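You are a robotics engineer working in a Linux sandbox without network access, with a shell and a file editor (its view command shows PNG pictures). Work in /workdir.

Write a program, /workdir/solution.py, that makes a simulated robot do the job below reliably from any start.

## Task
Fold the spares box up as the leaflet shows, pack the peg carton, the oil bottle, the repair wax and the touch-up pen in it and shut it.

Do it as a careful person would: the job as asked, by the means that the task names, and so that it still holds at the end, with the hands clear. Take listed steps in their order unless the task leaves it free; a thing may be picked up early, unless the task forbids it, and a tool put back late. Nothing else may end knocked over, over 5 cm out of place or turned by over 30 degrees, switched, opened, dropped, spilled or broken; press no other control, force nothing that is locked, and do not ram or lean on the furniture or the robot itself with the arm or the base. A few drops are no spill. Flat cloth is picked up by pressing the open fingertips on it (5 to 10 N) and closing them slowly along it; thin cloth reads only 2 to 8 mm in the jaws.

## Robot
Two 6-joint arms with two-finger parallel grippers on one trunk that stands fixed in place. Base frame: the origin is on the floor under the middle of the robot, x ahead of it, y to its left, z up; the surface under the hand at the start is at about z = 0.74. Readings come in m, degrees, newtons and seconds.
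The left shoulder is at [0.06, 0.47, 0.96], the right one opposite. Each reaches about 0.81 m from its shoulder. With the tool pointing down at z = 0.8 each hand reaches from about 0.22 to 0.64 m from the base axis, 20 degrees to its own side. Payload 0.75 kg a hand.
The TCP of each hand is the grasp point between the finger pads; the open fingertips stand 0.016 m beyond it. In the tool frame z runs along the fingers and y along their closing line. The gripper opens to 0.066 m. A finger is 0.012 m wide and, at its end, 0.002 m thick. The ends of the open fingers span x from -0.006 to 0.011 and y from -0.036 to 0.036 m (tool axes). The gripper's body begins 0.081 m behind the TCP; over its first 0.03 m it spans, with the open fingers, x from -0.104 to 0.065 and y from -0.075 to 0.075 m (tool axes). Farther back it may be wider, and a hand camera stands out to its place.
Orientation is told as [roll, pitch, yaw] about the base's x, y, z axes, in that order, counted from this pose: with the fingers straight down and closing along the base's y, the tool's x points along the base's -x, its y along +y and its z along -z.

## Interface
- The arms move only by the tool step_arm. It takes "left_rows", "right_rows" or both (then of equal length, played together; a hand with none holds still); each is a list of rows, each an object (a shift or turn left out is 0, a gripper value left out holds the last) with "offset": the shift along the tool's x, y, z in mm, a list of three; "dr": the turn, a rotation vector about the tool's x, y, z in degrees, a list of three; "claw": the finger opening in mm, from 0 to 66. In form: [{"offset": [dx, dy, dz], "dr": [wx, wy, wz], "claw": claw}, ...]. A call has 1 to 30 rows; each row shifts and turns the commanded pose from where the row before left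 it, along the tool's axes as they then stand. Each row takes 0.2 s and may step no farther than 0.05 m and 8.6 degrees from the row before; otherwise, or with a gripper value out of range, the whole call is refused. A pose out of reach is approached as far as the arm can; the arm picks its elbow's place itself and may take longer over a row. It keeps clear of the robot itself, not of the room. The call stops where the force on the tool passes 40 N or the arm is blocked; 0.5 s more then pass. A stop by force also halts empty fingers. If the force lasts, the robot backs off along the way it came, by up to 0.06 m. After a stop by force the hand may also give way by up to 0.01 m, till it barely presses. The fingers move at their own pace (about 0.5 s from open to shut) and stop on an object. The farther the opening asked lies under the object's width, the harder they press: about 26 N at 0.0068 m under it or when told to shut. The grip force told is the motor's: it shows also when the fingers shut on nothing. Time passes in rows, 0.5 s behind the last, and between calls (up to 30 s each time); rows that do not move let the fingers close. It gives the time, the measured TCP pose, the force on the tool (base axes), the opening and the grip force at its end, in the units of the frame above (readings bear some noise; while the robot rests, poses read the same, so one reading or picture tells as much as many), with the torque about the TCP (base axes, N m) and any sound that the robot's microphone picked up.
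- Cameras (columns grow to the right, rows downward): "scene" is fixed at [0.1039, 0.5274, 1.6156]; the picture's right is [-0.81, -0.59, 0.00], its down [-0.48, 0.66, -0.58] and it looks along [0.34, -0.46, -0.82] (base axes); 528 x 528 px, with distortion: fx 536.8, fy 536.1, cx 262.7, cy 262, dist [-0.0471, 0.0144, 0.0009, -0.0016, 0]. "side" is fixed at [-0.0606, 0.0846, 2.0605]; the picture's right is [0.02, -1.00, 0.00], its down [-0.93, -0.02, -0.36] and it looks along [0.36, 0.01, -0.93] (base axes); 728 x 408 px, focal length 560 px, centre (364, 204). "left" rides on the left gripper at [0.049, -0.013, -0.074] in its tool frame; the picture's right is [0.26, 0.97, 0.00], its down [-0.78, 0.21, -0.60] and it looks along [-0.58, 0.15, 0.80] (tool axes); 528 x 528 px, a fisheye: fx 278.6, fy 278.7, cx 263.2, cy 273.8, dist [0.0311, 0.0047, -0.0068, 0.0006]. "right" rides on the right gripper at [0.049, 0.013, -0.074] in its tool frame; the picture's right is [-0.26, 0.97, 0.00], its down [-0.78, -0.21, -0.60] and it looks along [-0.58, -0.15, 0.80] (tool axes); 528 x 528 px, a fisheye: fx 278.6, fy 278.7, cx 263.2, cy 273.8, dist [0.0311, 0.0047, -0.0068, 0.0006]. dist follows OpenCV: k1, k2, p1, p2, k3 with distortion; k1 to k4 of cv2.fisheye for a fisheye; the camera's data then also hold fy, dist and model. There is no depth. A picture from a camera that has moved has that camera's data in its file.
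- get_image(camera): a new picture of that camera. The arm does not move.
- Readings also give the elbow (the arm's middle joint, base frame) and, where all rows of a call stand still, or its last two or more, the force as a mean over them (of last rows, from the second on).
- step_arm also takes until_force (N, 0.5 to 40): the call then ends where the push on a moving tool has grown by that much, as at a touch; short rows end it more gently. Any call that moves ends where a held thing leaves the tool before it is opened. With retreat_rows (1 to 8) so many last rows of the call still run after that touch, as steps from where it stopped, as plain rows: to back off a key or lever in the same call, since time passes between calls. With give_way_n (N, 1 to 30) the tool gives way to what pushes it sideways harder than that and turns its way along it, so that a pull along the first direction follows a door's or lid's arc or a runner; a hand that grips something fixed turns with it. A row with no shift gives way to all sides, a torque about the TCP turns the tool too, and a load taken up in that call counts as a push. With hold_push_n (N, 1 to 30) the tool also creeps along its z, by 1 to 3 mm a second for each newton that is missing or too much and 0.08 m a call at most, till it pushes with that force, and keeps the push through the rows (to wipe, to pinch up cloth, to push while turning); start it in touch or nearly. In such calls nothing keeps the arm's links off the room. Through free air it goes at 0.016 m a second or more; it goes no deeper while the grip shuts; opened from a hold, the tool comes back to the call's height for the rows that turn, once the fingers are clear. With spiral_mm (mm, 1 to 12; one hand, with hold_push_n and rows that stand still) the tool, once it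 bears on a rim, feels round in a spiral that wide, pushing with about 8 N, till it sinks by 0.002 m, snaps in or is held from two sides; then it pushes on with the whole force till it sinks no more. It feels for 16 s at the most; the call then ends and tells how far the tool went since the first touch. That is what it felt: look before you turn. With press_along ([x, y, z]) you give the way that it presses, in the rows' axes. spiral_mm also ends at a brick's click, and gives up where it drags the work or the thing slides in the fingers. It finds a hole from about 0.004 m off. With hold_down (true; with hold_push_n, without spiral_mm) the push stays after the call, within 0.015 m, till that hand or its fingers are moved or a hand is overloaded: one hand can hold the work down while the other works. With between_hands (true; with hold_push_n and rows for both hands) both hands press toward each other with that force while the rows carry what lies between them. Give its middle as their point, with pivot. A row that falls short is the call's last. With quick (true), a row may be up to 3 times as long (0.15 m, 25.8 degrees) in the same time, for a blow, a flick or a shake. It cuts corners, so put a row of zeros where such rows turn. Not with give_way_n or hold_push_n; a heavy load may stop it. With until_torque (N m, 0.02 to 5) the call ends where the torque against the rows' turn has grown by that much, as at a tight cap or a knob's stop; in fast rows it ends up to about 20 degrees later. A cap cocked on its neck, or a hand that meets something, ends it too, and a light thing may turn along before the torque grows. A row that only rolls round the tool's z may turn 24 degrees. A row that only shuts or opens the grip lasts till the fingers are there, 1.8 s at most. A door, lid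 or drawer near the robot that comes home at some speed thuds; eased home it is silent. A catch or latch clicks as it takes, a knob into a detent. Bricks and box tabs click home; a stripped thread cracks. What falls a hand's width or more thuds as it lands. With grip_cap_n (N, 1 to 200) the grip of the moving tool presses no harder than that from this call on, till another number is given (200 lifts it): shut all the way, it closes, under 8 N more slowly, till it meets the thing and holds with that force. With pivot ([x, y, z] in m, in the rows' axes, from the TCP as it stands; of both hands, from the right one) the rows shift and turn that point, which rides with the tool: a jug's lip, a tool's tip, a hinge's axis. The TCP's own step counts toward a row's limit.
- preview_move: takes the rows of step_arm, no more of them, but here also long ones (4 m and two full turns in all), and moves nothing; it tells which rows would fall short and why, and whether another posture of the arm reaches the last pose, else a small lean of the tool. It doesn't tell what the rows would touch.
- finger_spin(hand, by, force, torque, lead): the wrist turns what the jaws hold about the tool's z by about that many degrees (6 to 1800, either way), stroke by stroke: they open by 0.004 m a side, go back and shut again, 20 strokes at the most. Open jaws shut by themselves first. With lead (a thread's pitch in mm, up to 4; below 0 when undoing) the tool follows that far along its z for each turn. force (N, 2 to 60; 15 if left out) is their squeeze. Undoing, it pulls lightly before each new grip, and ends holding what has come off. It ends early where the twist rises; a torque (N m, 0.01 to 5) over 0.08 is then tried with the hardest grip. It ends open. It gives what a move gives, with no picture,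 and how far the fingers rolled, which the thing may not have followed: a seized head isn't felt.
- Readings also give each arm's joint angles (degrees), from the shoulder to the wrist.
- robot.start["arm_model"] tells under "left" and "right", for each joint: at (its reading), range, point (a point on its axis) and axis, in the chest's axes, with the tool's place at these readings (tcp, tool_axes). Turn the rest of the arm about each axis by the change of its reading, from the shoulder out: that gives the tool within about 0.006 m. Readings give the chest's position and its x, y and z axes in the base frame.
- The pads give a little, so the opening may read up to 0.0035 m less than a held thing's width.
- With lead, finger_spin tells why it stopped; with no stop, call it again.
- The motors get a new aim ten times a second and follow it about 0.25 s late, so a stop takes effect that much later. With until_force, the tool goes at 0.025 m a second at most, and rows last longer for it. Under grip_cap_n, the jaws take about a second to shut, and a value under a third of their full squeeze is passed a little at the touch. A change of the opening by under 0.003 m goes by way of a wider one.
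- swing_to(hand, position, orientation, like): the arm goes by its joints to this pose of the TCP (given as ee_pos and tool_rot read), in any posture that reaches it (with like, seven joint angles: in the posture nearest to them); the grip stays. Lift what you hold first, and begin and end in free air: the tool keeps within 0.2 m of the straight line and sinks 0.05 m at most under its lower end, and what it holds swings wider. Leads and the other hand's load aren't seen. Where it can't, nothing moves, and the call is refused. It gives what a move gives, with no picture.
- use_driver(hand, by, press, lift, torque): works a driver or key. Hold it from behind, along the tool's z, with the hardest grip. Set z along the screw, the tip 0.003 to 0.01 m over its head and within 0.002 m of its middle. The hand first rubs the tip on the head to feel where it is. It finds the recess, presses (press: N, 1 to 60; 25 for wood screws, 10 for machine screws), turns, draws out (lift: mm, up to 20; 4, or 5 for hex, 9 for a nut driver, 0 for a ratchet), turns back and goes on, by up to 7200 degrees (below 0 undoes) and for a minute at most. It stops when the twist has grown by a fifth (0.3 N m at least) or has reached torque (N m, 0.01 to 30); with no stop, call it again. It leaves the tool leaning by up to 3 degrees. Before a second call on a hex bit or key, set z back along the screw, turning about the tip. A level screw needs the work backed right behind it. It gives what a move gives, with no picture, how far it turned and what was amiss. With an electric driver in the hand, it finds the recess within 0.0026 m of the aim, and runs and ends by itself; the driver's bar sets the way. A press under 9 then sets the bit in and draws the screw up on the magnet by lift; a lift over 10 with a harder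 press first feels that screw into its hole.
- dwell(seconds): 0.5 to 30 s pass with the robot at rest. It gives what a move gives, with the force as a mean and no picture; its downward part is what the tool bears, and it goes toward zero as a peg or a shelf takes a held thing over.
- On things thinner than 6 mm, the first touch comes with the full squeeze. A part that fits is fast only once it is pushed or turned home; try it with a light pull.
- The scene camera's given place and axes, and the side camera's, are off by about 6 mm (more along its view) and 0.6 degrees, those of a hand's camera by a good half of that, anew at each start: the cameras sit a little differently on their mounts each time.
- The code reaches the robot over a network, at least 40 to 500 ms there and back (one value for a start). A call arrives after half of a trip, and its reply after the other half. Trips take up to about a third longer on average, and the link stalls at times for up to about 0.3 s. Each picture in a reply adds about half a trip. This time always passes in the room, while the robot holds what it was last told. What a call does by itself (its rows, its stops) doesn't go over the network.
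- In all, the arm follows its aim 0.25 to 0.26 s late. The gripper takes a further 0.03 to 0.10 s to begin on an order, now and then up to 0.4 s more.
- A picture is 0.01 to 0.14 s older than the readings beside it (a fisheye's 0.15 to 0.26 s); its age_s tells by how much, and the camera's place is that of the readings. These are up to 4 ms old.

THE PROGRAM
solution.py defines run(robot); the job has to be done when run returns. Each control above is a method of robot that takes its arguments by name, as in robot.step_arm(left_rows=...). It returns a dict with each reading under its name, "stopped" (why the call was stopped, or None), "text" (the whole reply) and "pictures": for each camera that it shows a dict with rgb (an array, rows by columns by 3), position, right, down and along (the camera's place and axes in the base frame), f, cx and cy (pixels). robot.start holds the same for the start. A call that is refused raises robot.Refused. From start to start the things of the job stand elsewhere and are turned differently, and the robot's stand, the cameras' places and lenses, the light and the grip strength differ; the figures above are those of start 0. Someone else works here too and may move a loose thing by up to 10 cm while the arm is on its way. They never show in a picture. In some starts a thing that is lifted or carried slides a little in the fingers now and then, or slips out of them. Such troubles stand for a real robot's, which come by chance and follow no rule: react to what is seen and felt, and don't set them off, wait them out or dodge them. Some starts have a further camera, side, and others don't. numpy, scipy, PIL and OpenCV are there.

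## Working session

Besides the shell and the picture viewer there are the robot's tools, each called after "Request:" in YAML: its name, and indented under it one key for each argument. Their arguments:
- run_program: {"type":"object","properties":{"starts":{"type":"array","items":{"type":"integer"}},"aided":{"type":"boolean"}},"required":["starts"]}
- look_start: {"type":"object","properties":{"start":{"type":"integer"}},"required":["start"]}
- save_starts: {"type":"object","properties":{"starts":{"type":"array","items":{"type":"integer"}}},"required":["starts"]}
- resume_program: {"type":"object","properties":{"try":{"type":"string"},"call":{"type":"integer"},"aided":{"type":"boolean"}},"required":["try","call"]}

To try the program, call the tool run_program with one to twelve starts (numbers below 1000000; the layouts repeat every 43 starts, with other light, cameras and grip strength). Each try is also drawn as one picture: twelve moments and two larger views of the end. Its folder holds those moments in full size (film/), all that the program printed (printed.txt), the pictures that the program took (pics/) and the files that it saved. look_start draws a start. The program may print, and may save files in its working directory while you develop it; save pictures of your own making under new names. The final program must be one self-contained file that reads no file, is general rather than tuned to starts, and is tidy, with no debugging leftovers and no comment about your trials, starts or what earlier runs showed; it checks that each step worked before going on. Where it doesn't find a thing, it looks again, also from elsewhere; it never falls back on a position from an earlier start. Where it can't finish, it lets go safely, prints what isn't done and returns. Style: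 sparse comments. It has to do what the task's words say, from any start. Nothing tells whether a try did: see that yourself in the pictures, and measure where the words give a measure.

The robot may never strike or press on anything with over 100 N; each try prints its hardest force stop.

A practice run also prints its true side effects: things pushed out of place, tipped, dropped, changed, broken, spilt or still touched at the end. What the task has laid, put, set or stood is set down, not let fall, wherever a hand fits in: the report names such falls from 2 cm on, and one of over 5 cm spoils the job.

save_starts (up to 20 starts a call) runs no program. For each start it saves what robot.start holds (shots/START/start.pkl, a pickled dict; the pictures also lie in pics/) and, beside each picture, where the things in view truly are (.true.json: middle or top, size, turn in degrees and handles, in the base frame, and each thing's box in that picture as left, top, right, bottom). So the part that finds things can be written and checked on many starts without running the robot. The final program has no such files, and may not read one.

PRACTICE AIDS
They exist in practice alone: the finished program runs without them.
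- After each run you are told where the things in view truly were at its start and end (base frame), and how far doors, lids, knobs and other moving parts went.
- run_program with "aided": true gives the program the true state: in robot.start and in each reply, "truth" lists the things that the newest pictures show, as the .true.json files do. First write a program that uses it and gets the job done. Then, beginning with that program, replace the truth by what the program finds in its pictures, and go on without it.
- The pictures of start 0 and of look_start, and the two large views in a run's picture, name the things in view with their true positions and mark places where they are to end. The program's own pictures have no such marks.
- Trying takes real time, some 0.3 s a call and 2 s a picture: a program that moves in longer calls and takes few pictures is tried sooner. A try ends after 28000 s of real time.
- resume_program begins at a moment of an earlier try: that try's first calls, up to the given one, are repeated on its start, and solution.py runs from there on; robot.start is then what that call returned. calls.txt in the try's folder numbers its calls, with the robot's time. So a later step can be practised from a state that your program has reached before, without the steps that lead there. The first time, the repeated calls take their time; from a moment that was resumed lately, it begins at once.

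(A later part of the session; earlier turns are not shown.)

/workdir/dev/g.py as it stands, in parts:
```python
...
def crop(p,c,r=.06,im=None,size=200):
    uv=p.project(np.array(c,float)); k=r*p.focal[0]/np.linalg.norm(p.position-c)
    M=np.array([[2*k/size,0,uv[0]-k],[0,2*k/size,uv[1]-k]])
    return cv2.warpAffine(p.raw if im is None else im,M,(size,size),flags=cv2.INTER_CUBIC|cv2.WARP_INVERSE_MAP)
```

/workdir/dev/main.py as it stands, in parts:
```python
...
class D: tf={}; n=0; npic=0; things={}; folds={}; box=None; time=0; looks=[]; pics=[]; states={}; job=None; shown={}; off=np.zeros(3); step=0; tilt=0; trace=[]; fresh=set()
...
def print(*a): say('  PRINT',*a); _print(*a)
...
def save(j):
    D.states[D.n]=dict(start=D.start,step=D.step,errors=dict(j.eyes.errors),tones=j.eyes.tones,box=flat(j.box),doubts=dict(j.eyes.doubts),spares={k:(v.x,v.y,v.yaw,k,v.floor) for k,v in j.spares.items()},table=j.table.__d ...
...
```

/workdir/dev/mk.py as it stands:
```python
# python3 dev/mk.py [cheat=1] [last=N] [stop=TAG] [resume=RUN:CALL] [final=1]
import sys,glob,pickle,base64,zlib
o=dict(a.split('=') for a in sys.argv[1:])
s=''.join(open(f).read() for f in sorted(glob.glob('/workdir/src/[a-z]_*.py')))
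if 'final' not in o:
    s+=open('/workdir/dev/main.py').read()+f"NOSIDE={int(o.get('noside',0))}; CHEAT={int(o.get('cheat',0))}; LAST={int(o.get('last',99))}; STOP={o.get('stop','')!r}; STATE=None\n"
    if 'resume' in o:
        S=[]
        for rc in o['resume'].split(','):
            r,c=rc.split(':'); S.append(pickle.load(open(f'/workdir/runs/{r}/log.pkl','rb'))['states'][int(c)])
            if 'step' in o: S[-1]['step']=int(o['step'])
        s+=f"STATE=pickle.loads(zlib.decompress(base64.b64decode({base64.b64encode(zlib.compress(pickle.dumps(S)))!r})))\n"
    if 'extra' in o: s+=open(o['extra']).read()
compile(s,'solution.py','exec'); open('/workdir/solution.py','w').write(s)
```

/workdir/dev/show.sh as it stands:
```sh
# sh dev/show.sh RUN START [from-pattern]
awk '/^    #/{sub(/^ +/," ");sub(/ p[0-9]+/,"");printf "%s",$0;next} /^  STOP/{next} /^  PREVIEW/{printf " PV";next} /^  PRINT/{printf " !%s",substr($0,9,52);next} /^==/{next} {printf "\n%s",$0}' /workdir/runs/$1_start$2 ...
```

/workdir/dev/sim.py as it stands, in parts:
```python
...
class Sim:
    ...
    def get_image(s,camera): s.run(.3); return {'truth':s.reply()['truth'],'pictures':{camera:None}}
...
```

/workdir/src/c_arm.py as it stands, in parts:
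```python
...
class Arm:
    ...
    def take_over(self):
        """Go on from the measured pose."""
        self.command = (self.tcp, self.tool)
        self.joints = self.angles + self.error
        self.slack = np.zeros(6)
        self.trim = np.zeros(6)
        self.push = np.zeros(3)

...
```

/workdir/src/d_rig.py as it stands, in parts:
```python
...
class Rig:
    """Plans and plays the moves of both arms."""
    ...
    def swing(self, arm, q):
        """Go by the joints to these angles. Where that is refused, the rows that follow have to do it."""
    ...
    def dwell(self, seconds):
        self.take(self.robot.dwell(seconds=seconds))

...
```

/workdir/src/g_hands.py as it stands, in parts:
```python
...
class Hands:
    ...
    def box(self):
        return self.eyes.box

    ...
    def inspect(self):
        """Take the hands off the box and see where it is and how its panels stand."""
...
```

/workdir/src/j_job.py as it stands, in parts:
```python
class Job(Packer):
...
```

Request:
run_program:
  starts: [28,30]
  aided: true

```text
start 28: the program ran to its end; ended at 773 s after 525 calls; force stops 0; side effects: none; picture: runs/063_start28/film.png
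truly, at the start (base frame, m): spares box middle [0.406, -0.244, 0.741], turned -176.0 degrees; peg carton middle [0.447, 0.053, 0.753], turned 151.0 degrees; spares box inside top [0.406, -0.246, 0.743], turned -176.0 degrees; oil bottle middle [0.565, 0.027, 0.753], turned -27.0 degrees; repair wax middle [0.295, 0.04, 0.751], turned -80.0 degrees; touch-up pen middle [0.325, 0.108, 0.748], turned 3.0 degrees; screw-in leg middle [0.31, 0.175, 0.789], turned -90.0 degrees; screw-in leg middle [0.4, 0.175, 0.789], turned -90.0 degrees; screw-in leg middle [0.31, 0.262, 0.789], turned -90.0 degrees; screw-in leg middle [0.4, 0.262, 0.789], turned -90.0 degrees; spares box inner wall middle [0.394, -0.09, 0.741], turned to 0.0 degrees (shut 90.0, open 0.0); orange locking pin middle [0.49, 0.215, 0.759], turned -90.0 degrees; spares box wall top middle [0.396, -0.116, 0.741], turned to -0.0 degrees (shut 90.0, open 0.0); spares box front wall middle [0.398, -0.144, 0.741], turned to -0.0 degrees (shut 90.0, open 0.0); orange locking pin middle [0.49, 0.265, 0.759], turned -90.0 degrees; orange locking pin middle [0.54, 0.215, 0.759], turned -90.0 degrees
truly, at the end (base frame, m): spares box middle [0.383, -0.142, 0.741], turned 164.0 degrees; peg carton middle [0.479, 0.106, 0.753], turned -136.0 degrees; spares box inside top [0.383, -0.143, 0.743], turned 164.0 degrees; oil bottle middle [0.565, 0.027, 0.753], turned -27.0 degrees; repair wax middle [0.552, 0.142, 0.751], turned 37.0 degrees; touch-up pen middle [0.325, 0.108, 0.748], turned 3.0 degrees; spares box inner wall middle [0.423, -0.005, 0.784], turned to 1.2 degrees (shut 90.0, open 0.0); spares box wall top middle [0.417, -0.026, 0.769], turned to 1.2 degrees (shut 90.0, open 0.0); spares box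 right back ear middle [0.297, -0.196, 0.768], turned to 81.9 degrees (shut 90.0, open 0.0); screw-in leg middle [0.4, 0.175, 0.789], turned -90.0 degrees; spares box right front ear middle [0.342, -0.052, 0.768], turned to 87.5 degrees (shut 90.0, open 0.0); screw-in leg middle [0.31, 0.175, 0.789], turned -90.0 degrees; spares box front wall middle [0.41, -0.048, 0.754], turned to 32.3 degrees (shut 90.0, open 0.0); spares box right lid wing middle [0.226, -0.303, 0.742], turned to 1.1 degrees (shut 90.0, open 0.0); spares box lid middle [0.328, -0.33, 0.742], turned to -0.0 degrees (shut 90.0, open 0.0); spares box back wall middle [0.355, -0.238, 0.742], turned to 0.0 degrees (shut 90.0, open 0.0)
truly, parts that move: spares box inner wall turns from 90 (shut) to 0 (open) degrees: 0 at the start, 0 to 1.4 on the way, 1.2 at the end; spares box wall top turns from 90 (shut) to 0 (open) degrees: -0 at the start, -0.2 to 1.6 on the way, 1.2 at the end; spares box front wall turns from 90 (shut) to 0 (open) degrees: -0 at the start, -0.1 to 36.2 on the way, 32.3 at the end; spares box right side turns from 90 (shut) to 0 (open) degrees: 0 at the start, 0 to 141 on the way, 84.5 at the end; spares box right front ear turns from 90 (shut) to 0 (open) degrees: -0 at the start, -13.4 to 151.7 on the way, 87.5 at the end; spares box right back ear turns from 90 (shut) to 0 (open) degrees: 0 at the start, -13.4 to 143.4 on the way, 81.9 at the end; spares box back wall turns from 90 (shut) to 0 (open) degrees: -0 at the start, -1.2 to 8.5 on the way, 0 at the end; spares box left front ear turns from 90 (shut) to 0 (open) degrees: -0 at the start, -14.6 to 139.2 on the way, 79.8 at the end
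raise_front: the hands have no room side by side
raise_front: the hands have no room side by side
raise_front: the hands have no room side by side
raise_front: the hands have no room side by side
crease_rim: the hands have no room side by side
crease_rim: the hands have no room side by side
crease_rim: the hands have no room side by side
crease_rim: the left hand has no free way
crease_rim: the hands have no room side by side
crease_rim: the hands have no room side by side
crease_rim: the hands have no room side by side
crease_rim: the hands have no room side by side
Stopped: the top of the front wall does not keep its fold. Not done: fold front, fold back, fold lid, pack spares, shut lid

start 30: the program ran to its end; ended at 1598 s after 727 calls; force stops 0; side effects: none; picture: runs/063_start30/film.png
truly, at the start (base frame, m): spares box middle [0.36, -0.202, 0.741], turned 173.0 degrees; peg carton middle [0.366, 0.051, 0.753], turned 177.0 degrees; spares box inside top [0.36, -0.203, 0.743], turned 173.0 degrees; oil bottle middle [0.436, 0.13, 0.753], turned 43.0 degrees; repair wax middle [0.233, 0.066, 0.751], turned -93.0 degrees; touch-up pen middle [0.511, 0.033, 0.748], turned -33.0 degrees; screw-in leg middle [0.35, 0.225, 0.789], turned -90.0 degrees; screw-in leg middle [0.26, 0.225, 0.789], turned -90.0 degrees; screw-in leg middle [0.35, 0.312, 0.789], turned -90.0 degrees; orange locking pin middle [0.44, 0.265, 0.759], turned -90.0 degrees; spares box front wall middle [0.372, -0.102, 0.741], turned to -0.0 degrees (shut 90.0, open 0.0); screw-in leg middle [0.26, 0.312, 0.789], turned -90.0 degrees; orange locking pin middle [0.49, 0.265, 0.759], turned -90.0 degrees; spares box left side middle [0.475, -0.215, 0.741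], turned to 0.0 degrees (shut 90.0, open 0.0); spares box wall top middle [0.375, -0.075, 0.741], turned to -0.0 degrees (shut 90.0, open 0.0); orange locking pin middle [0.44, 0.315, 0.759], turned -90.0 degrees
truly, at the end (base frame, m): spares box middle [0.402, -0.084, 0.741], turned -164.0 degrees; peg carton middle [0.402, -0.064, 0.756], turned 104.0 degrees; spares box inside top [0.402, -0.085, 0.743], turned -164.0 degrees; oil bottle middle [0.352, -0.096, 0.756], turned 111.0 degrees; repair wax middle [0.419, -0.128, 0.754], turned 6.0 degrees; touch-up pen middle [0.452, -0.069, 0.751], turned -73.0 degrees; spares box wall top middle [0.382, -0.013, 0.79], turned to 84.2 degrees (shut 90.0, open 0.0); spares box right back ear middle [0.359, -0.171, 0.766], turned to 90.9 degrees (shut 90.0, open 0.0); spares box front wall middle [0.381, -0.01, 0.766], turned to 89.4 degrees (shut 90.0, open 0.0); spares box back wall middle [0.423, -0.158, 0.766], turned to 87.6 degrees (shut 90.0, open 0.0); spares box lid flap middle [0.384, -0.021, 0.769], turned to 86.9 degrees (shut 90.0, open 0.0); spares box inner wall middle [0.383, -0.016, 0.767], turned to 94.9 degrees (shut 90.0, open 0.0); screw-in leg middle [0.26, 0.225, 0.789], turned -90.0 degrees; screw-in leg middle [0.35, 0.225, 0.789], turned -90.0 degrees; spares box lid middle [0.404, -0.09, 0.789], turned to 92.8 degrees (shut 90.0, open 0.0); spares box left back ear middle [0.484, -0.136, 0.766], turned to 91.1 degrees (shut 90.0, open 0.0)
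truly, parts that move: spares box front wall turns from 90 (shut) to 0 (open) degrees: -0 at the start, -0.1 to 90.5 on the way, 89.4 at the end; spares box left side turns from 90 (shut) to 0 (open) degrees: 0 at the start, 0 to 141.8 on the way, 89.6 at the end; spares box wall top turns from 90 (shut) to 0 (open) degrees: -0 at the start, -0.1 to 97.4 on the way, 84.2 at the end; spares box back wall turns from 90 (shut) to 0 (open) degrees: -0 at the start, -1.3 to 91.3 on the way, 87.6 at the end; spares box right back ear turns from 90 (shut) to 0 (open) degrees: 0 at the start, -25.1 to 172 on the way, 90.9 at the end; spares box right side turns from 90 (shut) to 0 (open) degrees: 0 at the start, 0 to 145.1 on the way, 89.6 at the end; spares box inner wall turns from 90 (shut) to 0 (open) degrees: 0 at the start, 0 to 106.5 on the way, 94.9 at the end; spares box left front ear turns from 90 (shut) to 0 (open) degrees: -0 at the start, -15.2 to 137.4 on the way, 89.6 at the end
set_aside: the left hand has no free way
set_aside: the left hand has no free way
ease_side: the hands have no room side by side
The box is folded, packed and shut.
```

```bash
cd /workdir && python3 - <<'E'
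from PIL import Image, ImageDraw
d='runs/062_start30/pics/'
n=['730_left','735_left','736_right','743_right','760_left','761_right','762_scene','783_left','784_right','807_left','808_right','809_scene']
W=400
s=Image.new('RGB',(4*W,3*W))
for i,k in enumerate(n):
    im=Image.open(d+k+'.png').convert('RGB').crop((64,0,464,400)).point(lambda v:int(255*(v/255)**.7))
    ImageDraw.Draw(im).text((4,4),k,fill='yellow'); s.paste(im,(i%4*W,i//4*W))
s.save('/tmp/a.png')
E
sh dev/show.sh 063 30 "^wring"; cat dev/main.py
```

```text
wring far wing #515 t1114 B373,-104,-4 d0.2,-1.0,0.2 a0.76 fw95/94 nbe102/100
bring 390,-80,18 #526 t1133 B390,-79,17 d-0.1,-2.1,-0.6 a0.70
bend near wing #552 t1202 B391,-81,17 d0.6,-2.1,0.2 a0.71 back41/42 nw80/79
wring near wing #577 t1265 B391,-83,17 d0.6,-1.7,-0.1 a0.75 fbe97/99? nw89/88
bend flap #597 t1320 B393,-86,16 d-0.1,-2.0,-0.2 a0.71 back32/33 flap80/81 fbe100/99?
pack repair wax #628 t1381 B393,-85,16 d-0.0,-1.8,-0.2 a0.72 nbe100/100
      rep8,-47/6,-46,14,79
pack oil bottle #650 t1431 B390,-85,17 d0.0,-1.5,-0.2 a0.75 nbe102/100
      oil-45,3/-45,3,16,-1 rep8,-48/5,-45,14,80
pack touch-up pen #672 t1476 B397,-83,15 d1.0,-2.2,-0.3 a0.74 fs90/89?
      oil-47,1/-47,2,16,0 rep5,-48/4,-46,14,80 tou52,-1/51,0,11,2
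pack peg carton #698 t1537 B397,-83,15 d0.9,-2.3,-0.3 a0.75
      peg5,18/5,17,16,-1 oil-52,1/-51,0,16,5 rep6,-45/4,-46,14,80 tou54,-1/52,0,11,1
shut #723 t1586 B400,-87,15 d0.2,-0.9,-0.5 a0.76 back88/88 lid89/93 flap131/87 fbe102/91 fw98/94? nbe102/91 nw74/88
      peg5,18/6,19,16,-2 oil-52,1/-51,2,16,5 rep6,-45/4,-47,14,80 tou54,-1/52,1,11,1 !The box is folded, packed and shut.
END t1598 cpu123 front89 fs90 rim84 back88 nbe91 ns90 inner95 ffe90 nfe90 fbe91 fw94 lid93 nw88 flap87



# ---------------- development wrapper ----------------
import pickle, base64, zlib, time as _time, traceback
TN={'front':'front wall','rim':'wall top','inner':'inner wall','back':'back wall','lid':'lid','flap':'lid flap'}
for a_,b_ in(('far','left'),('near','right')):
    TN.update({f'{a_} side':f'{b_} side',f'{a_} front ear':f'{b_} front ear',f'{a_} back ear':f'{b_} back ear',f'{a_} wing':f'{b_} lid wing'})
NT={'spares box '+v:k for k,v in TN.items()}
I_=lambda v:','.join(str(int(round(x))) for x in v)
SH=lambda k:''.join(w[0] for w in k.split()) if ' ' in k else k
class D: tf={}; n=0; npic=0; things={}; folds={}; box=None; time=0; looks=[]; pics=[]; states={}; job=None; shown={}; off=np.zeros(3); step=0; tilt=0; trace=[]; fresh=set()
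def say(*a):
    with open('dev.txt','a') as f: f.write(' '.join(map(str,a))+'\n')
_print=print
def print(*a): say('  PRINT',*a); _print(*a)
class Proxy:
    def __init__(s,r,start): s.r=r; s.start=start; s.Refused=r.Refused; s.note(start)
    def note(s,r):
        D.time=r.get('time',D.time)
        for t in r.get('truth',()):
            D.things[t['name']]=t
            if t['name']=='spares box': D.box=(*t['centre'][:2],t['yaw']%360-180); D.tilt=t['tilt']
            elif t['name'] in NT: D.folds[NT[t['name']]]=t['now']; D.fresh.add(NT[t['name']])
    def __getattr__(s,k):
        def f(**kw):
            try: r=getattr(s.r,k)(**kw)
            except s.Refused as e: say('  REFUSED',k,str(e)[:150]); raise
            t0=D.time; D.n+=1; s.note(r)
            if k=='swing_to': D.trace.append(f"swing {D.time-t0:.1f}s {I_(kw['like'])} -> {I_(r[kw['hand']+'_joint angles'])}")
            if k=='get_image': D.npic+=1; a=D.job.eyes.arms.get(kw['camera']); D.pics.append((kw['camera'],a and a.angles,D.n,{k:v for k,v in D.things.items() if k in SIZES}))
            if k=='step_arm' and 'out of reach' in r['text']: say('  SHORT',D.n,[r[a+'_joint angles'] for a in('left','right') if a+' hand out' in r['text']])
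            if k=='step_arm' and r['stopped']: say('  STOP',D.n,r['stopped'])
            if k=='preview_move' and 'fall short' in r['text']: say('  PREVIEW',r['text'][:150])
            return r
        return f
_take=Rig.take
def take(self,r):
    h=self.heard
    try: _take(self,r)
    finally:
        b=D.job.box
        if D.box: b=Place(*(np.array(D.box)+D.off))
        D.trace.append(f"#{D.n} t{D.time:.0f} "+'|'.join(f"{a.name[0].upper()}{I_(b.local(a.pose()[0]))} aim{I_(b.local(a.aim()[0]))} w{a.width:.1f} F{I_(a.force)}" for a in self.arms)+(f"|B{I_([b.x*1e3,b.y*1e3,b.yaw,D.tilt])} " if D.box else '')+self.heard[len(h):]+' '.join(f'{SH(k)}{v:.0f}' for k,v in D.folds.items() if abs(v-D.tf.get(k,0))>1.5)); D.tf.update({k:v for k,v in D.folds.items() if abs(v-D.tf.get(k,0))>1.5})
Rig.take=take
def flat(b): return (b.x,b.y,b.yaw,dict(b.folds))
_look=Eyes.look
def look(self):
    before,doubts=flat(self.box),dict(self.doubts); t=_time.process_time(); D.fresh=set(); err=''
    try: _look(self)
    except Failed as f:
        err=' LOOKFAIL'
        if not CHEAT: raise
    finally:
        b=self.box; D.looks.append(dict(pic=D.npic,before=before,doubts=doubts,after=flat(b),truth=D.box and (*D.box,dict(D.folds)),fresh=set(D.fresh),errors=dict(self.errors),off=D.off,n=D.n,tilt=D.tilt,npics=len(self.pictures)))
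        ch=[k for k in NAMES if abs(b.folds[k]-D.shown.get(k,(0,0))[0])>2.5 or abs(D.folds.get(k,0)-D.shown.get(k,(0,0))[1])>2.5 or doubts.get(k,0)>10]
        D.shown.update({k:(b.folds[k],D.folds.get(k,0)) for k in ch})
        d=np.array(flat(b)[:3])-(D.box or flat(b)[:3])-D.off
        say(f"    #{D.n} t{D.time:.0f} p{D.npic} B{I_([b.x*1e3,b.y*1e3,b.yaw])} d{d[0]*1e3:.1f},{d[1]*1e3:.1f},{d[2]:.1f} a{self.agreement(self.pictures,b,2):.2f}"+(f' tilt{D.tilt:.0f}' if D.tilt>1 else '')+err,*[f"{SH(k)}{b.folds[k]:.0f}/{D.folds.get(k,0):.0f}{'' if k in D.fresh else '?'}" for k in ch])
    if CHEAT and D.box:
        bad={k:v for k,v in D.folds.items() if k in D.fresh and k in doubts and abs(v-b.folds[k])>(5 if 'side' in k or k in('back','lid') else 9)}
        if bad or err or np.any(np.abs(d)>(.005,.005,2)):
            say('    CHEAT'); self.box=Box(*(np.array(D.box)+D.off if err or np.any(np.abs(d)>(.005,.005,2)) else flat(b)[:3]),{**b.folds,**bad}); self.doubts=dict.fromkeys(self.doubts,7)
Eyes.look=look
ARMKEYS='error sag claw tcp tool angles width force command joints slack trim push'.split()
def save(j):
    D.states[D.n]=dict(start=D.start,step=D.step,errors=dict(j.eyes.errors),tones=j.eyes.tones,box=flat(j.box),doubts=dict(j.eyes.doubts),spares={k:(v.x,v.y,v.yaw,k,v.floor) for k,v in j.spares.items()},table=j.table.__dict__,arms=[{k:getattr(a,k) for k in ARMKEYS} for a in j.rig.arms],heard=j.rig.heard,n=D.n,off=D.off,folds=dict(D.folds),tbox=D.box,shown=dict(D.shown),things=dict(D.things))
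def dump():
    pickle.dump(dict(looks=D.looks,pics=D.pics,states=D.states,start=D.start),open('log.pkl','wb')); open('trace.txt','w').write('\n'.join(D.trace)+'\n')
_attempt=Job.attempt
def attempt(self,action,*a):
    tag=action.__name__+''.join(' '+(str(x) if not isinstance(x,tuple) else I_(np.array(x)*(1e3,1e3,1))) for x in a if not isinstance(x,cKDTree))
    if STOP and tag.startswith(STOP): raise Failed('dev stop')
    say(tag); D.trace.append(tag)
    r=_attempt(self,action,*a); save(self)
    if D.box and action.__name__ in('pack','shut'):
        T=Place(*D.box); say('     ',*[f"{k[:3]}{I_(self.box.local(v.at(0,0,0))[:2])}/{I_([*T.local(np.array(D.things[k]['centre'])),(D.things[k]['yaw']-T.yaw)%180-90])}" for k,v in self.spares.items() if v.floor and k in D.things])
    return r
Job.attempt=attempt
_steps=Job.steps
def steps(self):
    D.job=self; out=[]
    if STATE:
        S=STATE; self.eyes.errors=S['errors']; self.eyes.tones=S['tones']; self.eyes.box=self.eyes.before=Box(*S['box']); self.eyes.doubts=S['doubts']; self.spares={k:Spare(*v) for k,v in S['spares'].items()}
        self.table=Table.__new__(Table); self.table.__dict__=S['table']; self.rig.heard=S['heard']; self.eyes.brink=(self.table.near+.005,self.table.right+.01); self.mind()
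        for a,v in zip(self.rig.arms,S['arms']): a.__dict__.update(v)
        D.n,D.off,D.folds,D.box,D.shown,D.things=S['n'],S['off'],S['folds'],S['tbox'],S['shown'],S['things']
    for i,st in enumerate(_steps(self)):
        def f(i=i,st=st):
            D.step=i; say('==',st.__name__,f'cpu{_time.process_time():.0f}'); st()
            if i==0:
                if D.box: D.off=np.array(flat(self.box)[:3])-D.box
                say('  box',I_(np.array(flat(self.box)[:3])*(1e3,1e3,1)),'off',np.round(D.off*(1e3,1e3,1),1),'table',I_([self.table.near*1e3,self.table.right*1e3]),'err',*[I_(np.degrees(a.error)) for a in self.rig.arms],*[k[:3]+I_((v.at(0,0,0)[:2]-D.things[k]['centre'][:2])*1e3 if k in D.things else []) for k,v in self.spares.items()],f'#{D.n}')
                D.step=1; save(self)
        f.__name__=st.__name__
        if (STATE['step'] if STATE else 0)<=i<=LAST: out.append(f)
    return out
Job.steps=steps
_run=run
def run(robot):
    global STATE
    if STATE: STATE=min(STATE,key=lambda S:sum(norm(a['tcp']-robot.start[n+'_ee_pos']) for a,n in zip(S['arms'],('left','right'))))
    st=STATE['start'] if STATE else robot.start
    if NOSIDE: st={**st,'pictures':{k:v for k,v in st['pictures'].items() if k!='side'}}
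    D.start={**{k:v for k,v in st.items() if k!='truth'},'pictures':dict.fromkeys(st['pictures'])}
    try: _run(Proxy(robot,st))
    except Exception: say(traceback.format_exc()[-1500:]); _print('CRASH')
    finally: dump(); say('END',f't{D.time:.0f} cpu{_time.process_time():.0f}',*[f'{SH(k)}{v:.0f}' for k,v in D.folds.items()])
```

View /tmp/a.png

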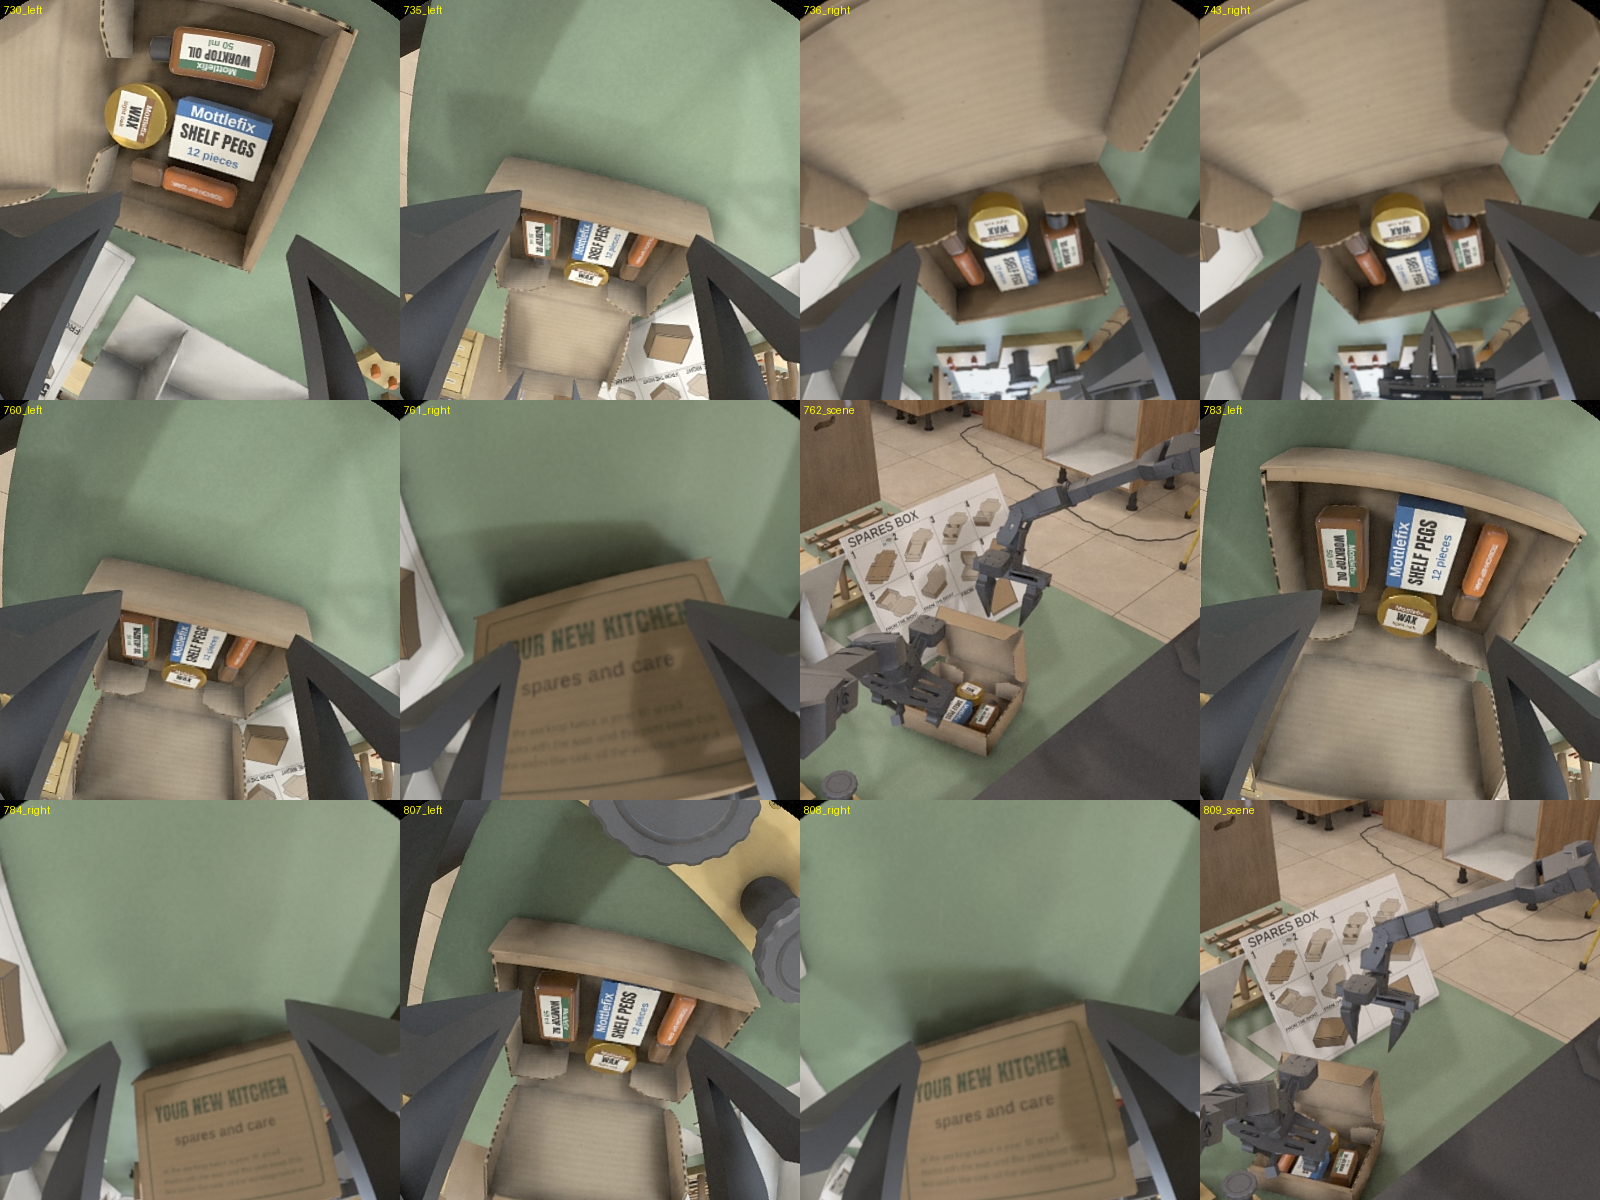

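```bash
cd /workdir && cat > solution.py <<'E'
def run(robot):
    seen = {}
    for camera in ('left', 'right', 'scene'):
        r = robot.get_image(camera=camera)
        for t in r.get('truth', ()):
            seen[t['name']] = t
    print({k[11:]: t.get('now') for k, t in seen.items() if 'now' in t}, seen.get('spares box', {}).get('centre'), seen.get('spares box', {}).get('yaw'))
    print({k: r.get(k, robot.start.get(k)) for k in ('left_ee_pos', 'right_ee_pos', 'left_force', 'right_force')})
E
```

```text
(no output)
```

Request:
resume_program:
  try: "062_start30"
  call: 695
  aided: true

```text
start 30: the program ran to its end; ended at 1549 s after 3 calls; force stops 0; side effects: none; picture: runs/064_start30/film.png
truly, at the start (base frame, m): spares box middle [0.36, -0.202, 0.741], turned 173.0 degrees; peg carton middle [0.366, 0.051, 0.753], turned 177.0 degrees; spares box inside top [0.36, -0.203, 0.743], turned 173.0 degrees; oil bottle middle [0.436, 0.13, 0.753], turned 43.0 degrees; repair wax middle [0.233, 0.066, 0.751], turned -93.0 degrees; touch-up pen middle [0.511, 0.033, 0.748], turned -33.0 degrees; screw-in leg middle [0.35, 0.225, 0.789], turned -90.0 degrees; screw-in leg middle [0.26, 0.225, 0.789], turned -90.0 degrees; screw-in leg middle [0.35, 0.312, 0.789], turned -90.0 degrees; orange locking pin middle [0.44, 0.265, 0.759], turned -90.0 degrees; spares box front wall middle [0.372, -0.102, 0.741], turned to -0.0 degrees (shut 90.0, open 0.0); screw-in leg middle [0.26, 0.312, 0.789], turned -90.0 degrees; orange locking pin middle [0.49, 0.265, 0.759], turned -90.0 degrees; spares box left side middle [0.475, -0.215, 0.741], turned to 0.0 degrees (shut 90.0, open 0.0); spares box wall top middle [0.375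, -0.075, 0.741], turned to -0.0 degrees (shut 90.0, open 0.0); orange locking pin middle [0.44, 0.315, 0.759], turned -90.0 degrees
truly, at the end (base frame, m): spares box middle [0.391, -0.077, 0.741], turned -163.0 degrees; peg carton middle [0.39, -0.056, 0.756], turned 108.0 degrees; spares box inside top [0.392, -0.079, 0.743], turned -163.0 degrees; oil bottle middle [0.343, -0.093, 0.756], turned -68.0 degrees; repair wax middle [0.41, -0.118, 0.754], turned 12.0 degrees; touch-up pen middle [0.442, -0.061, 0.751], turned -72.0 degrees; spares box lid middle [0.444, -0.249, 0.802], turned to -0.8 degrees (shut 90.0, open 0.0); spares box lid flap middle [0.461, -0.302, 0.857], turned to 79.1 degrees (shut 90.0, open 0.0); spares box right lid wing middle [0.36, -0.268, 0.82], turned to 93.0 degrees (shut 90.0, open 0.0); spares box left lid wing middle [0.524, -0.218, 0.819], turned to 94.6 degrees (shut 90.0, open 0.0); spares box wall top middle [0.369, -0.007, 0.79], turned to 85.2 degrees (shut 90.0, open 0.0); spares box back wall middle [0.42, -0.17, 0.754], turned to 30.9 degrees (shut 90.0, open 0.0); spares box front wall middle [0.368, -0.004, 0.766], turned to 89.4 degrees (shut 90.0, open 0.0); spares box inner wall middle [0.37, -0.011, 0.766], turned to 93.9 degrees (shut 90.0, open 0.0); spares box right back ear middle [0.349, -0.162, 0.766], turned to 99.7 degrees (shut 90.0, open 0.0); spares box right front ear middle [0.309, -0.026, 0.766], turned to 89.9 degrees (shut 90.0, open 0.0)
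truly, parts that move: spares box front wall turns from 90 (shut) to 0 (open) degrees: -0 at the start, -0.1 to 90.5 on the way, 89.4 at the end; spares box left side turns from 90 (shut) to 0 (open) degrees: 0 at the start, 0 to 141.7 on the way, 90.3 at the end; spares box wall top turns from 90 (shut) to 0 (open) degrees: -0 at the start, -0.1 to 97.3 on the way, 85.2 at the end; spares box back wall turns from 90 (shut) to 0 (open) degrees: -0 at the start, -1.3 to 91.2 on the way, 30.9 at the end; spares box right back ear turns from 90 (shut) to 0 (open) degrees: 0 at the start, -22 to 172 on the way, 99.7 at the end; spares box right side turns from 90 (shut) to 0 (open) degrees: 0 at the start, 0 to 143.9 on the way, 88.9 at the end; spares box inner wall turns from 90 (shut) to 0 (open) degrees: 0 at the start, 0 to 107.8 on the way, 93.9 at the end; spares box left front ear turns from 90 (shut) to 0 (open) degrees: -0 at the start, -14.8 to 145.7 on the way, 89.6 at the end
{'lid': -0.8, 'lid flap': 79.1, 'right lid wing': 93.0, 'left lid wing': 94.6, 'wall top': 85.2, 'back wall': 30.9, 'front wall': 89.4, 'inner wall': 93.9, 'right back ear': 99.7, 'right front ear': 89.9} [0.391, -0.077, 0.741] -163.0
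{'left_ee_pos': [0.3374, 0.0682, 0.8827], 'right_ee_pos': [0.4241, -0.2223, 0.8812], 'left_force': [0.2, 0.6, -1.0], 'right_force': [-0.4, -0.1, -0.8]}
```

```bash
cd /workdir; for r in 063_start30 060_start46 060_start48 060_start49 060_start50; do echo $r; sed -n '/^shut/,$p' runs/$r/trace.txt | sed -n 5,17p | cut -c1-190; done; grep -h "flap" runs/05[79]*/dev.txt runs/060*/dev.txt | grep -o " flap[0-9]*/[0-9]*" | tr '\n' ' '
```

```text
063_start30
#706 t1554 L3,66,56 aim1,67,55 w0.0 F1,0,9|R0,-259,69 aim-1,-258,69 w0.0 F0,1,0|B396,-82,16,0 
#707 t1559 L3,66,57 aim1,67,55 w0.0 F0,0,9|R-2,18,103 aim1,16,107 w0.0 F0,0,0|B396,-82,16,0 back91 lid61
#708 t1562 L1,86,92 aim1,87,90 w0.0 F-1,0,-1|R-2,17,103 aim1,15,107 w0.0 F0,-1,-1|B396,-81,16,0 
#709 t1564 L1,86,93 aim1,87,90 w0.0 F0,0,-1|R-2,22,91 aim1,20,97 w0.0 F1,0,0|B396,-81,16,0 lid67
#710 t1566 L-3,53,82 aim0,55,82 w0.0 F-2,4,-1|R-1,21,92 aim0,22,97 w0.0 F2,-2,1|B397,-82,16,0 back86 lid72 flap124
#711 t1568 L-3,54,68 aim-1,57,66 w0.0 F1,2,-2|R-2,24,82 aim-1,26,87 w0.0 F1,-1,3|B398,-82,16,0 lid77 flap129
#712 t1569 L-2,60,59 aim-1,63,58 w0.0 F0,0,-2|R0,29,73 aim-1,31,76 w0.0 F1,-2,2|B399,-84,16,0 lid83 flap120
#713 t1571 L-3,64,65 aim-1,71,58 w0.0 F1,-1,0|R-3,34,60 aim-2,36,65 w0.0 F1,0,0|B400,-86,16,0 lid88 flap91
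#714 t1574 L0,124,95 aim-1,128,90 w0.0 F0,0,1|R-4,34,60 aim-2,36,65 w0.0 F0,1,-1|B400,-86,16,0 
#715 t1576 L0,124,95 aim-1,128,90 w0.0 F1,-1,0|R-3,35,48 aim-2,37,54 w0.0 F4,3,8|B400,-86,16,0 lid94 flap86
#716 t1579 L0,124,95 aim-1,128,90 w0.0 F0,-1,0|R-3,35,74 aim-3,35,75 w0.0 F0,-1,0|B400,-86,16,0 
#718 t1582 L-10,153,129 aim-11,153,125 w65.9 F0,0,0|R-3,35,74 aim-3,35,75 w0.0 F0,0,-1|B400,-86,16,0 
#720 t1586 L-10,153,129 aim-11,153,125 w65.9 F1,0,0|R-15,-147,125 aim-13,-147,125 w65.9 F1,0,0|B400,-86,16,0 nbe91 fbe91
060_start46
#670 t1360 L1,73,52 aim0,69,55 w0.0 F0,1,8|R5,-259,62 aim3,-259,62 w0.0 F-1,0,0|B391,-82,17,0 
#671 t1365 L1,73,52 aim0,69,55 w0.0 F1,-1,8|R-4,17,102 aim0,18,107 w0.0 F1,0,1|B391,-82,17,0 back91 lid62
#672 t1367 L-1,91,90 aim-1,91,90 w0.0 F0,0,0|R-4,17,102 aim0,18,107 w0.0 F1,-1,0|B391,-82,17,0 
#673 t1369 L-1,91,91 aim-1,91,90 w0.0 F0,0,0|R-3,23,91 aim0,24,97 w0.0 F0,0,0|B391,-82,17,0 lid68
#674 t1371 L-3,59,79 aim-1,57,82 w0.0 F0,3,0|R-3,22,91 aim-1,24,97 w0.0 F0,-1,1|B392,-82,17,0 back89 lid70 flap114
#675 t1372 L-3,61,66 aim-2,60,66 w0.0 F0,2,-1|R-3,25,81 aim-2,29,87 w0.0 F0,-1,0|B393,-83,17,0 lid79 flap109
#676 t1374 L-4,66,58 aim-3,65,58 w0.0 F0,1,0|R-2,30,74 aim-3,34,76 w0.0 F0,0,1|B394,-84,17,0 lid82 flap96
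#677 t1376 L-6,70,60 aim-3,71,58 w0.0 F0,1,-1|R-5,33,61 aim-3,36,65 w0.0 F-1,-2,0|B394,-84,17,0 lid88 flap91
#678 t1378 L-3,130,93 aim-4,128,90 w0.0 F-1,0,0|R-5,33,61 aim-3,36,65 w0.0 F0,0,1|B394,-84,17,0 
#679 t1381 L-3,130,93 aim-4,128,90 w0.0 F0,1,0|R-4,34,50 aim-3,37,54 w0.0 F-1,-1,12|B394,-84,17,0 lid93 flap88
#680 t1383 L-3,130,94 aim-4,128,90 w0.0 F0,0,0|R-5,32,72 aim-4,34,75 w0.0 F0,0,-1|B394,-84,17,0 
#682 t1387 L-19,151,126 aim-14,153,125 w65.8 F1,-3,1|R-5,32,72 aim-4,34,75 w0.0 F0,0,0|B394,-84,17,0 
#684 t1390 L-19,152,125 aim-14,153,125 w65.8 F2,-1,1|R-10,-147,127 aim-11,-147,125 w66.1 F2,1,0|B394,-84,17,0 nbe94 fbe94
060_start48
#661 t1264 L4,67,54 aim1,68,55 w0.0 F0,-1,8|R0,-256,69 aim0,-257,70 w0.0 F1,0,0|B388,-87,17,0 
#662 t1269 L4,67,54 aim1,68,55 w0.0 F1,0,8|R-1,19,103 aim1,17,107 w0.0 F1,0,0|B388,-87,17,0 lid61
#663 t1271 L1,86,92 aim1,89,90 w0.0 F1,-1,-1|R-1,19,103 aim1,17,107 w0.0 F2,1,0|B388,-87,17,0 back91
#664 t1273 L1,86,92 aim1,89,90 w0.0 F1,-1,0|R-2,24,92 aim1,22,97 w0.0 F0,0,0|B388,-87,17,0 lid67
#665 t1275 L-1,55,81 aim0,56,82 w0.0 F-1,3,0|R-2,22,92 aim0,23,97 w0.0 F-1,-2,1|B389,-88,17,0 lid71 flap118
#666 t1276 L-3,59,64 aim-1,60,66 w0.0 F-2,3,0|R-1,27,81 aim-1,29,87 w0.0 F-1,-2,1|B390,-89,17,0 lid78 flap113
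#667 t1278 L-3,65,58 aim-1,67,58 w0.0 F-1,2,-1|R0,33,70 aim-1,35,76 w0.0 F1,-2,0|B391,-92,17,0 lid84 flap97
#668 t1279 L-4,67,63 aim-1,73,58 w0.0 F1,-1,-1|R-1,36,60 aim-1,37,65 w0.0 F0,0,0|B391,-92,17,0 lid88 flap91
#669 t1282 L0,129,92 aim-1,130,90 w0.0 F0,1,0|R-2,37,60 aim-1,37,65 w0.0 F2,1,0|B391,-92,17,0 
#670 t1284 L0,130,92 aim0,131,90 w0.0 F-1,-1,0|R-1,38,47 aim-1,39,54 w0.0 F2,3,9|B391,-93,17,0 lid95 flap85
#671 t1286 L0,130,93 aim0,131,90 w0.0 F0,0,0|R-1,39,72 aim-1,38,75 w0.0 F1,2,-1|B391,-93,17,0 lid93 flap87
#673 t1290 L-9,155,128 aim-10,156,125 w65.8 F0,-1,0|R-1,39,73 aim-1,38,75 w0.0 F1,2,-1|B391,-93,17,0 
#675 t1292 L-9,155,128 aim-10,156,125 w65.8 F0,0,0|R-9,-145,127 aim-11,-144,125 w65.8 F1,1,1|B391,-93,17,0 back88 fbe90 nbe90
060_start49
#685 t1391 L0,70,54 aim-2,68,55 w0.0 F0,-3,7|R0,-260,62 aim-1,-258,64 w0.0 F2,-1,0|B395,-85,16,0 
#686 t1396 L0,70,54 aim-2,68,55 w0.0 F2,-2,8|R-4,19,102 aim0,18,107 w0.0 F1,-2,0|B395,-85,16,0 back91 lid60
#687 t1398 L3,89,92 aim1,89,90 w0.0 F0,0,-1|R-3,18,103 aim0,16,107 w0.0 F1,0,0|B394,-84,16,0 
#688 t1400 L3,89,92 aim1,89,90 w0.0 F0,-2,1|R-3,24,92 aim0,22,97 w0.0 F0,0,0|B394,-84,16,0 lid66
#689 t1402 L-2,56,80 aim-1,55,82 w0.0 F-1,4,-1|R-4,22,92 aim-2,22,97 w0.0 F0,-2,1|B396,-84,16,0 flap119
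#690 t1404 L-4,59,64 aim-2,59,66 w0.0 F0,2,-1|R-4,26,82 aim-2,28,87 w0.0 F1,-2,0|B397,-85,16,0 lid74
#691 t1405 L-3,65,56 aim-2,64,58 w0.0 F-1,2,-1|R-3,28,71 aim-2,32,76 w0.0 F0,-1,0|B397,-86,16,0 lid82 flap104
#692 t1406 L-6,69,60 aim-4,70,58 w0.0 F0,1,-1|R-5,31,61 aim-3,34,65 w0.0 F0,1,0|B398,-86,15,0 lid87 flap92
#693 t1409 L-3,128,91 aim-5,127,90 w0.0 F1,0,0|R-5,32,61 aim-3,34,65 w0.0 F0,0,-1|B398,-86,15,0 
#694 t1412 L-3,128,92 aim-5,127,90 w0.0 F0,0,0|R-5,33,47 aim-4,35,54 w0.0 F3,3,8|B398,-86,15,0 lid93 flap87
#695 t1414 L-3,127,92 aim-5,127,90 w0.0 F0,0,0|R-5,31,73 aim-5,33,75 w0.0 F2,1,-1|B398,-86,15,0 
#697 t1418 L-16,151,128 aim-15,152,125 w65.9 F2,-1,1|R-5,31,73 aim-5,33,75 w0.0 F1,1,1|B398,-86,15,0 
#699 t1420 L-16,151,128 aim-15,152,125 w65.9 F1,-1,0|R-12,-151,127 aim-11,-148,125 w65.9 F-1,0,0|B398,-86,15,0 back88 fbe94 nbe93
060_start50
#676 t1277 L1,71,53 aim1,68,55 w0.0 F0,0,6|R0,-261,62 aim-2,-259,64 w0.0 F-2,0,0|B393,-64,17,0 
#677 t1281 L1,72,53 aim1,68,55 w0.0 F1,-1,7|R-3,17,102 aim0,17,107 w0.0 F0,-1,0|B393,-64,17,0 back91 lid61
#678 t1284 L0,91,91 aim0,89,90 w0.0 F0,0,-1|R-3,17,102 aim0,17,107 w0.0 F0,-1,0|B393,-64,17,0 
#679 t1285 L0,91,91 aim0,89,90 w0.0 F-1,0,0|R-3,23,91 aim0,22,97 w0.0 F3,2,0|B393,-64,17,0 lid68
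#680 t1287 L-1,56,81 aim0,55,82 w0.0 F0,3,-2|R-2,22,91 aim0,22,97 w0.0 F2,-1,2|B393,-64,17,0 flap118
#681 t1288 L-5,59,65 aim-1,57,66 w0.0 F-2,3,0|R-2,24,81 aim-1,26,87 w0.0 F2,1,1|B394,-64,17,0 lid77 flap111
#682 t1290 L-2,64,58 aim-1,64,58 w0.0 F0,3,-1|R-2,29,70 aim-1,33,76 w0.0 F2,1,0|B395,-67,17,0 lid84 flap100
#683 t1291 L-5,70,60 aim-1,71,58 w0.0 F0,1,-1|R-3,34,58 aim-1,36,65 w0.0 F-1,-2,0|B395,-68,17,0 lid88 flap91
#684 t1294 L-1,130,93 aim0,128,90 w0.0 F-1,0,0|R-3,34,59 aim-1,36,65 w0.0 F-1,-1,-1|B395,-68,17,0 
#685 t1296 L0,130,93 aim0,128,90 w0.0 F0,0,-1|R-1,35,48 aim-1,37,54 w0.0 F1,1,10|B395,-68,17,0 lid94 flap86
#686 t1298 L0,129,93 aim0,128,90 w0.0 F1,0,0|R-3,35,72 aim-1,35,75 w0.0 F0,1,-1|B395,-68,17,0 
#688 t1301 L-13,155,127 aim-10,153,125 w65.9 F0,0,1|R-2,35,72 aim-1,35,75 w0.0 F1,0,1|B395,-68,17,0 
#690 t1304 L-13,155,128 aim-10,153,125 w65.9 F-1,1,0|R-12,-146,125 aim-12,-147,125 w65.9 F1,-1,-1|B395,-68,17,0 back88 nbe92 fbe92
 flap80/80  flap42/88  flap77/80  flap65/85  flap75/79  flap79/79  flap70/86  flap80/80  flap50/85  flap82/81  flap68/86  flap74/80  flap78/80  flap63/85  flap81/80  flap78/80  flap70/87  flap0/  flap78/79  flap81/79  flap78/79  flap50/85  flap77/78  flap138/88  flap0/  flap81/81  flap70/87  flap80/80  flap70/86  flap81/80  flap48/85  flap75/80  flap79/80  flap68/86  flap0/  flap76/79  flap70/85  flap75/79  flap79/79  flap75/79  flap68/88  flap80/80  flap70/87  flap78/80  flap70/87  flap74/80  flap79/80  flap82/80  flap130/87  flap0/  flap79/79  flap50/87  flap78/79  flap81/82  flap70/86  flap77/78  flap139/88  flap80/81  flap38/87  flap0/  flap80/81  flap80/81  flap67/85 
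```

```bash
cd /workdir && cat > /tmp/x_reset.py <<'E'

_shut_lid=Job.shut_lid
def shut_lid(self):
    self.rig.dwell(0.5)
    for a in self.rig.arms:
        a.take_over(); self.rig.swing(a,a.joints)
    self.eyes.box=self.eyes.before=replace(self.box,x=D.box[0]+D.off[0],y=D.box[1]+D.off[1]-0.002,yaw=D.box[2]+D.off[2])
    self.inspect()
    _shut_lid(self)
    self.rig.dwell(20); self.inspect()
Job.shut_lid=shut_lid
_tk=Rig.take
def tk(self,r):
    _tk(self,r)
Rig.take=tk
E
python3 dev/mk.py resume=063_start30:698 step=8 extra=/tmp/x_reset.py; grep "box" runs/063_start30/dev.txt | head -2
```

```text
  box 358,-204,-7 off [-2.2 -1.7 -0.4] table 180,-540 err -1,0,0,1,-1,-2 0,0,0,-1,2,2 peg-1,-5 oil0,-3 rep-1,-2 tou-3,-3 #61
  PRINT The box is folded, packed and shut.
```

Request:
resume_program:
  try: "062_start30"
  call: 695
  aided: true

```text
start 30: the program ran to its end; ended at 1691 s after 72 calls; force stops 0; side effects: none; picture: runs/065_start30/film.png
truly, at the start (base frame, m): spares box middle [0.36, -0.202, 0.741], turned 173.0 degrees; peg carton middle [0.366, 0.051, 0.753], turned 177.0 degrees; spares box inside top [0.36, -0.203, 0.743], turned 173.0 degrees; oil bottle middle [0.436, 0.13, 0.753], turned 43.0 degrees; repair wax middle [0.233, 0.066, 0.751], turned -93.0 degrees; touch-up pen middle [0.511, 0.033, 0.748], turned -33.0 degrees; screw-in leg middle [0.35, 0.225, 0.789], turned -90.0 degrees; screw-in leg middle [0.26, 0.225, 0.789], turned -90.0 degrees; screw-in leg middle [0.35, 0.312, 0.789], turned -90.0 degrees; orange locking pin middle [0.44, 0.265, 0.759], turned -90.0 degrees; spares box front wall middle [0.372, -0.102, 0.741], turned to -0.0 degrees (shut 90.0, open 0.0); screw-in leg middle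 [0.26, 0.312, 0.789], turned -90.0 degrees; orange locking pin middle [0.49, 0.265, 0.759], turned -90.0 degrees; spares box left side middle [0.475, -0.215, 0.741], turned to 0.0 degrees (shut 90.0, open 0.0); spares box wall top middle [0.375, -0.075, 0.741], turned to -0.0 degrees (shut 90.0, open 0.0); orange locking pin middle [0.44, 0.315, 0.759], turned -90.0 degrees
truly, at the end (base frame, m): spares box middle [0.397, -0.083, 0.741], turned -162.0 degrees; peg carton middle [0.396, -0.06, 0.756], turned 108.0 degrees; spares box inside top [0.397, -0.085, 0.743], turned -162.0 degrees; oil bottle middle [0.348, -0.098, 0.756], turned -68.0 degrees; repair wax middle [0.416, -0.125, 0.754], turned 13.0 degrees; touch-up pen middle [0.447, -0.065, 0.751], turned -72.0 degrees; spares box wall top middle [0.375, -0.013, 0.79], turned to 85.7 degrees (shut 90.0, open 0.0); spares box right back ear middle [0.358, -0.172, 0.765], turned to 91.0 degrees (shut 90.0, open 0.0); spares box front wall middle [0.374, -0.01, 0.766], turned to 89.4 degrees (shut 90.0, open 0.0); spares box back wall middle [0.42, -0.157, 0.766], turned to 87.5 degrees (shut 90.0, open 0.0); spares box lid flap middle [0.377, -0.021, 0.769], turned to 86.8 degrees (shut 90.0, open 0.0); spares box inner wall middle [0.376, -0.017, 0.766], turned to 93.4 degrees (shut 90.0, open 0.0); screw-in leg middle [0.26, 0.225, 0.789], turned -90.0 degrees; screw-in leg middle [0.35, 0.225, 0.789], turned -90.0 degrees; spares box lid middle [0.399, -0.09, 0.789], turned to 92.9 degrees (shut 90.0, open 0.0); spares box left back ear middle [0.48, -0.133, 0.765], turned to 90.1 degrees (shut 90.0, open 0.0)
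truly, parts that move: spares box front wall turns from 90 (shut) to 0 (open) degrees: -0 at the start, -0 to 90.5 on the way, 89.4 at the end; spares box left side turns from 90 (shut) to 0 (open) degrees: 0 at the start, 0 to 90.3 on the way, 90 at the end; spares box wall top turns from 90 (shut) to 0 (open) degrees: -0 at the start, -0 to 85.7 on the way, 85.7 at the end; spares box lid turns from 90 (shut) to 0 (open) degrees: -0.8 at the start, -0.8 to 94.3 on the way, 92.9 at the end; spares box lid flap turns from 90 (shut) to 0 (open) degrees: 79.1 at the start, 79.1 to 125.6 on the way, 86.8 at the end; spares box right lid wing turns from 90 (shut) to 0 (open) degrees: 93 at the start, 92.6 to 94.5 on the way, 92.8 at the end; spares box left lid wing turns from 90 (shut) to 0 (open) degrees: 94.6 at the start, 93.1 to 94.6 on the way, 93.1 at the end; spares box back wall turns from 90 (shut) to 0 (open) degrees: 30.9 at the start, 30.9 to 90.8 on the way, 87.5 at the end
The box is folded, packed and shut.
```

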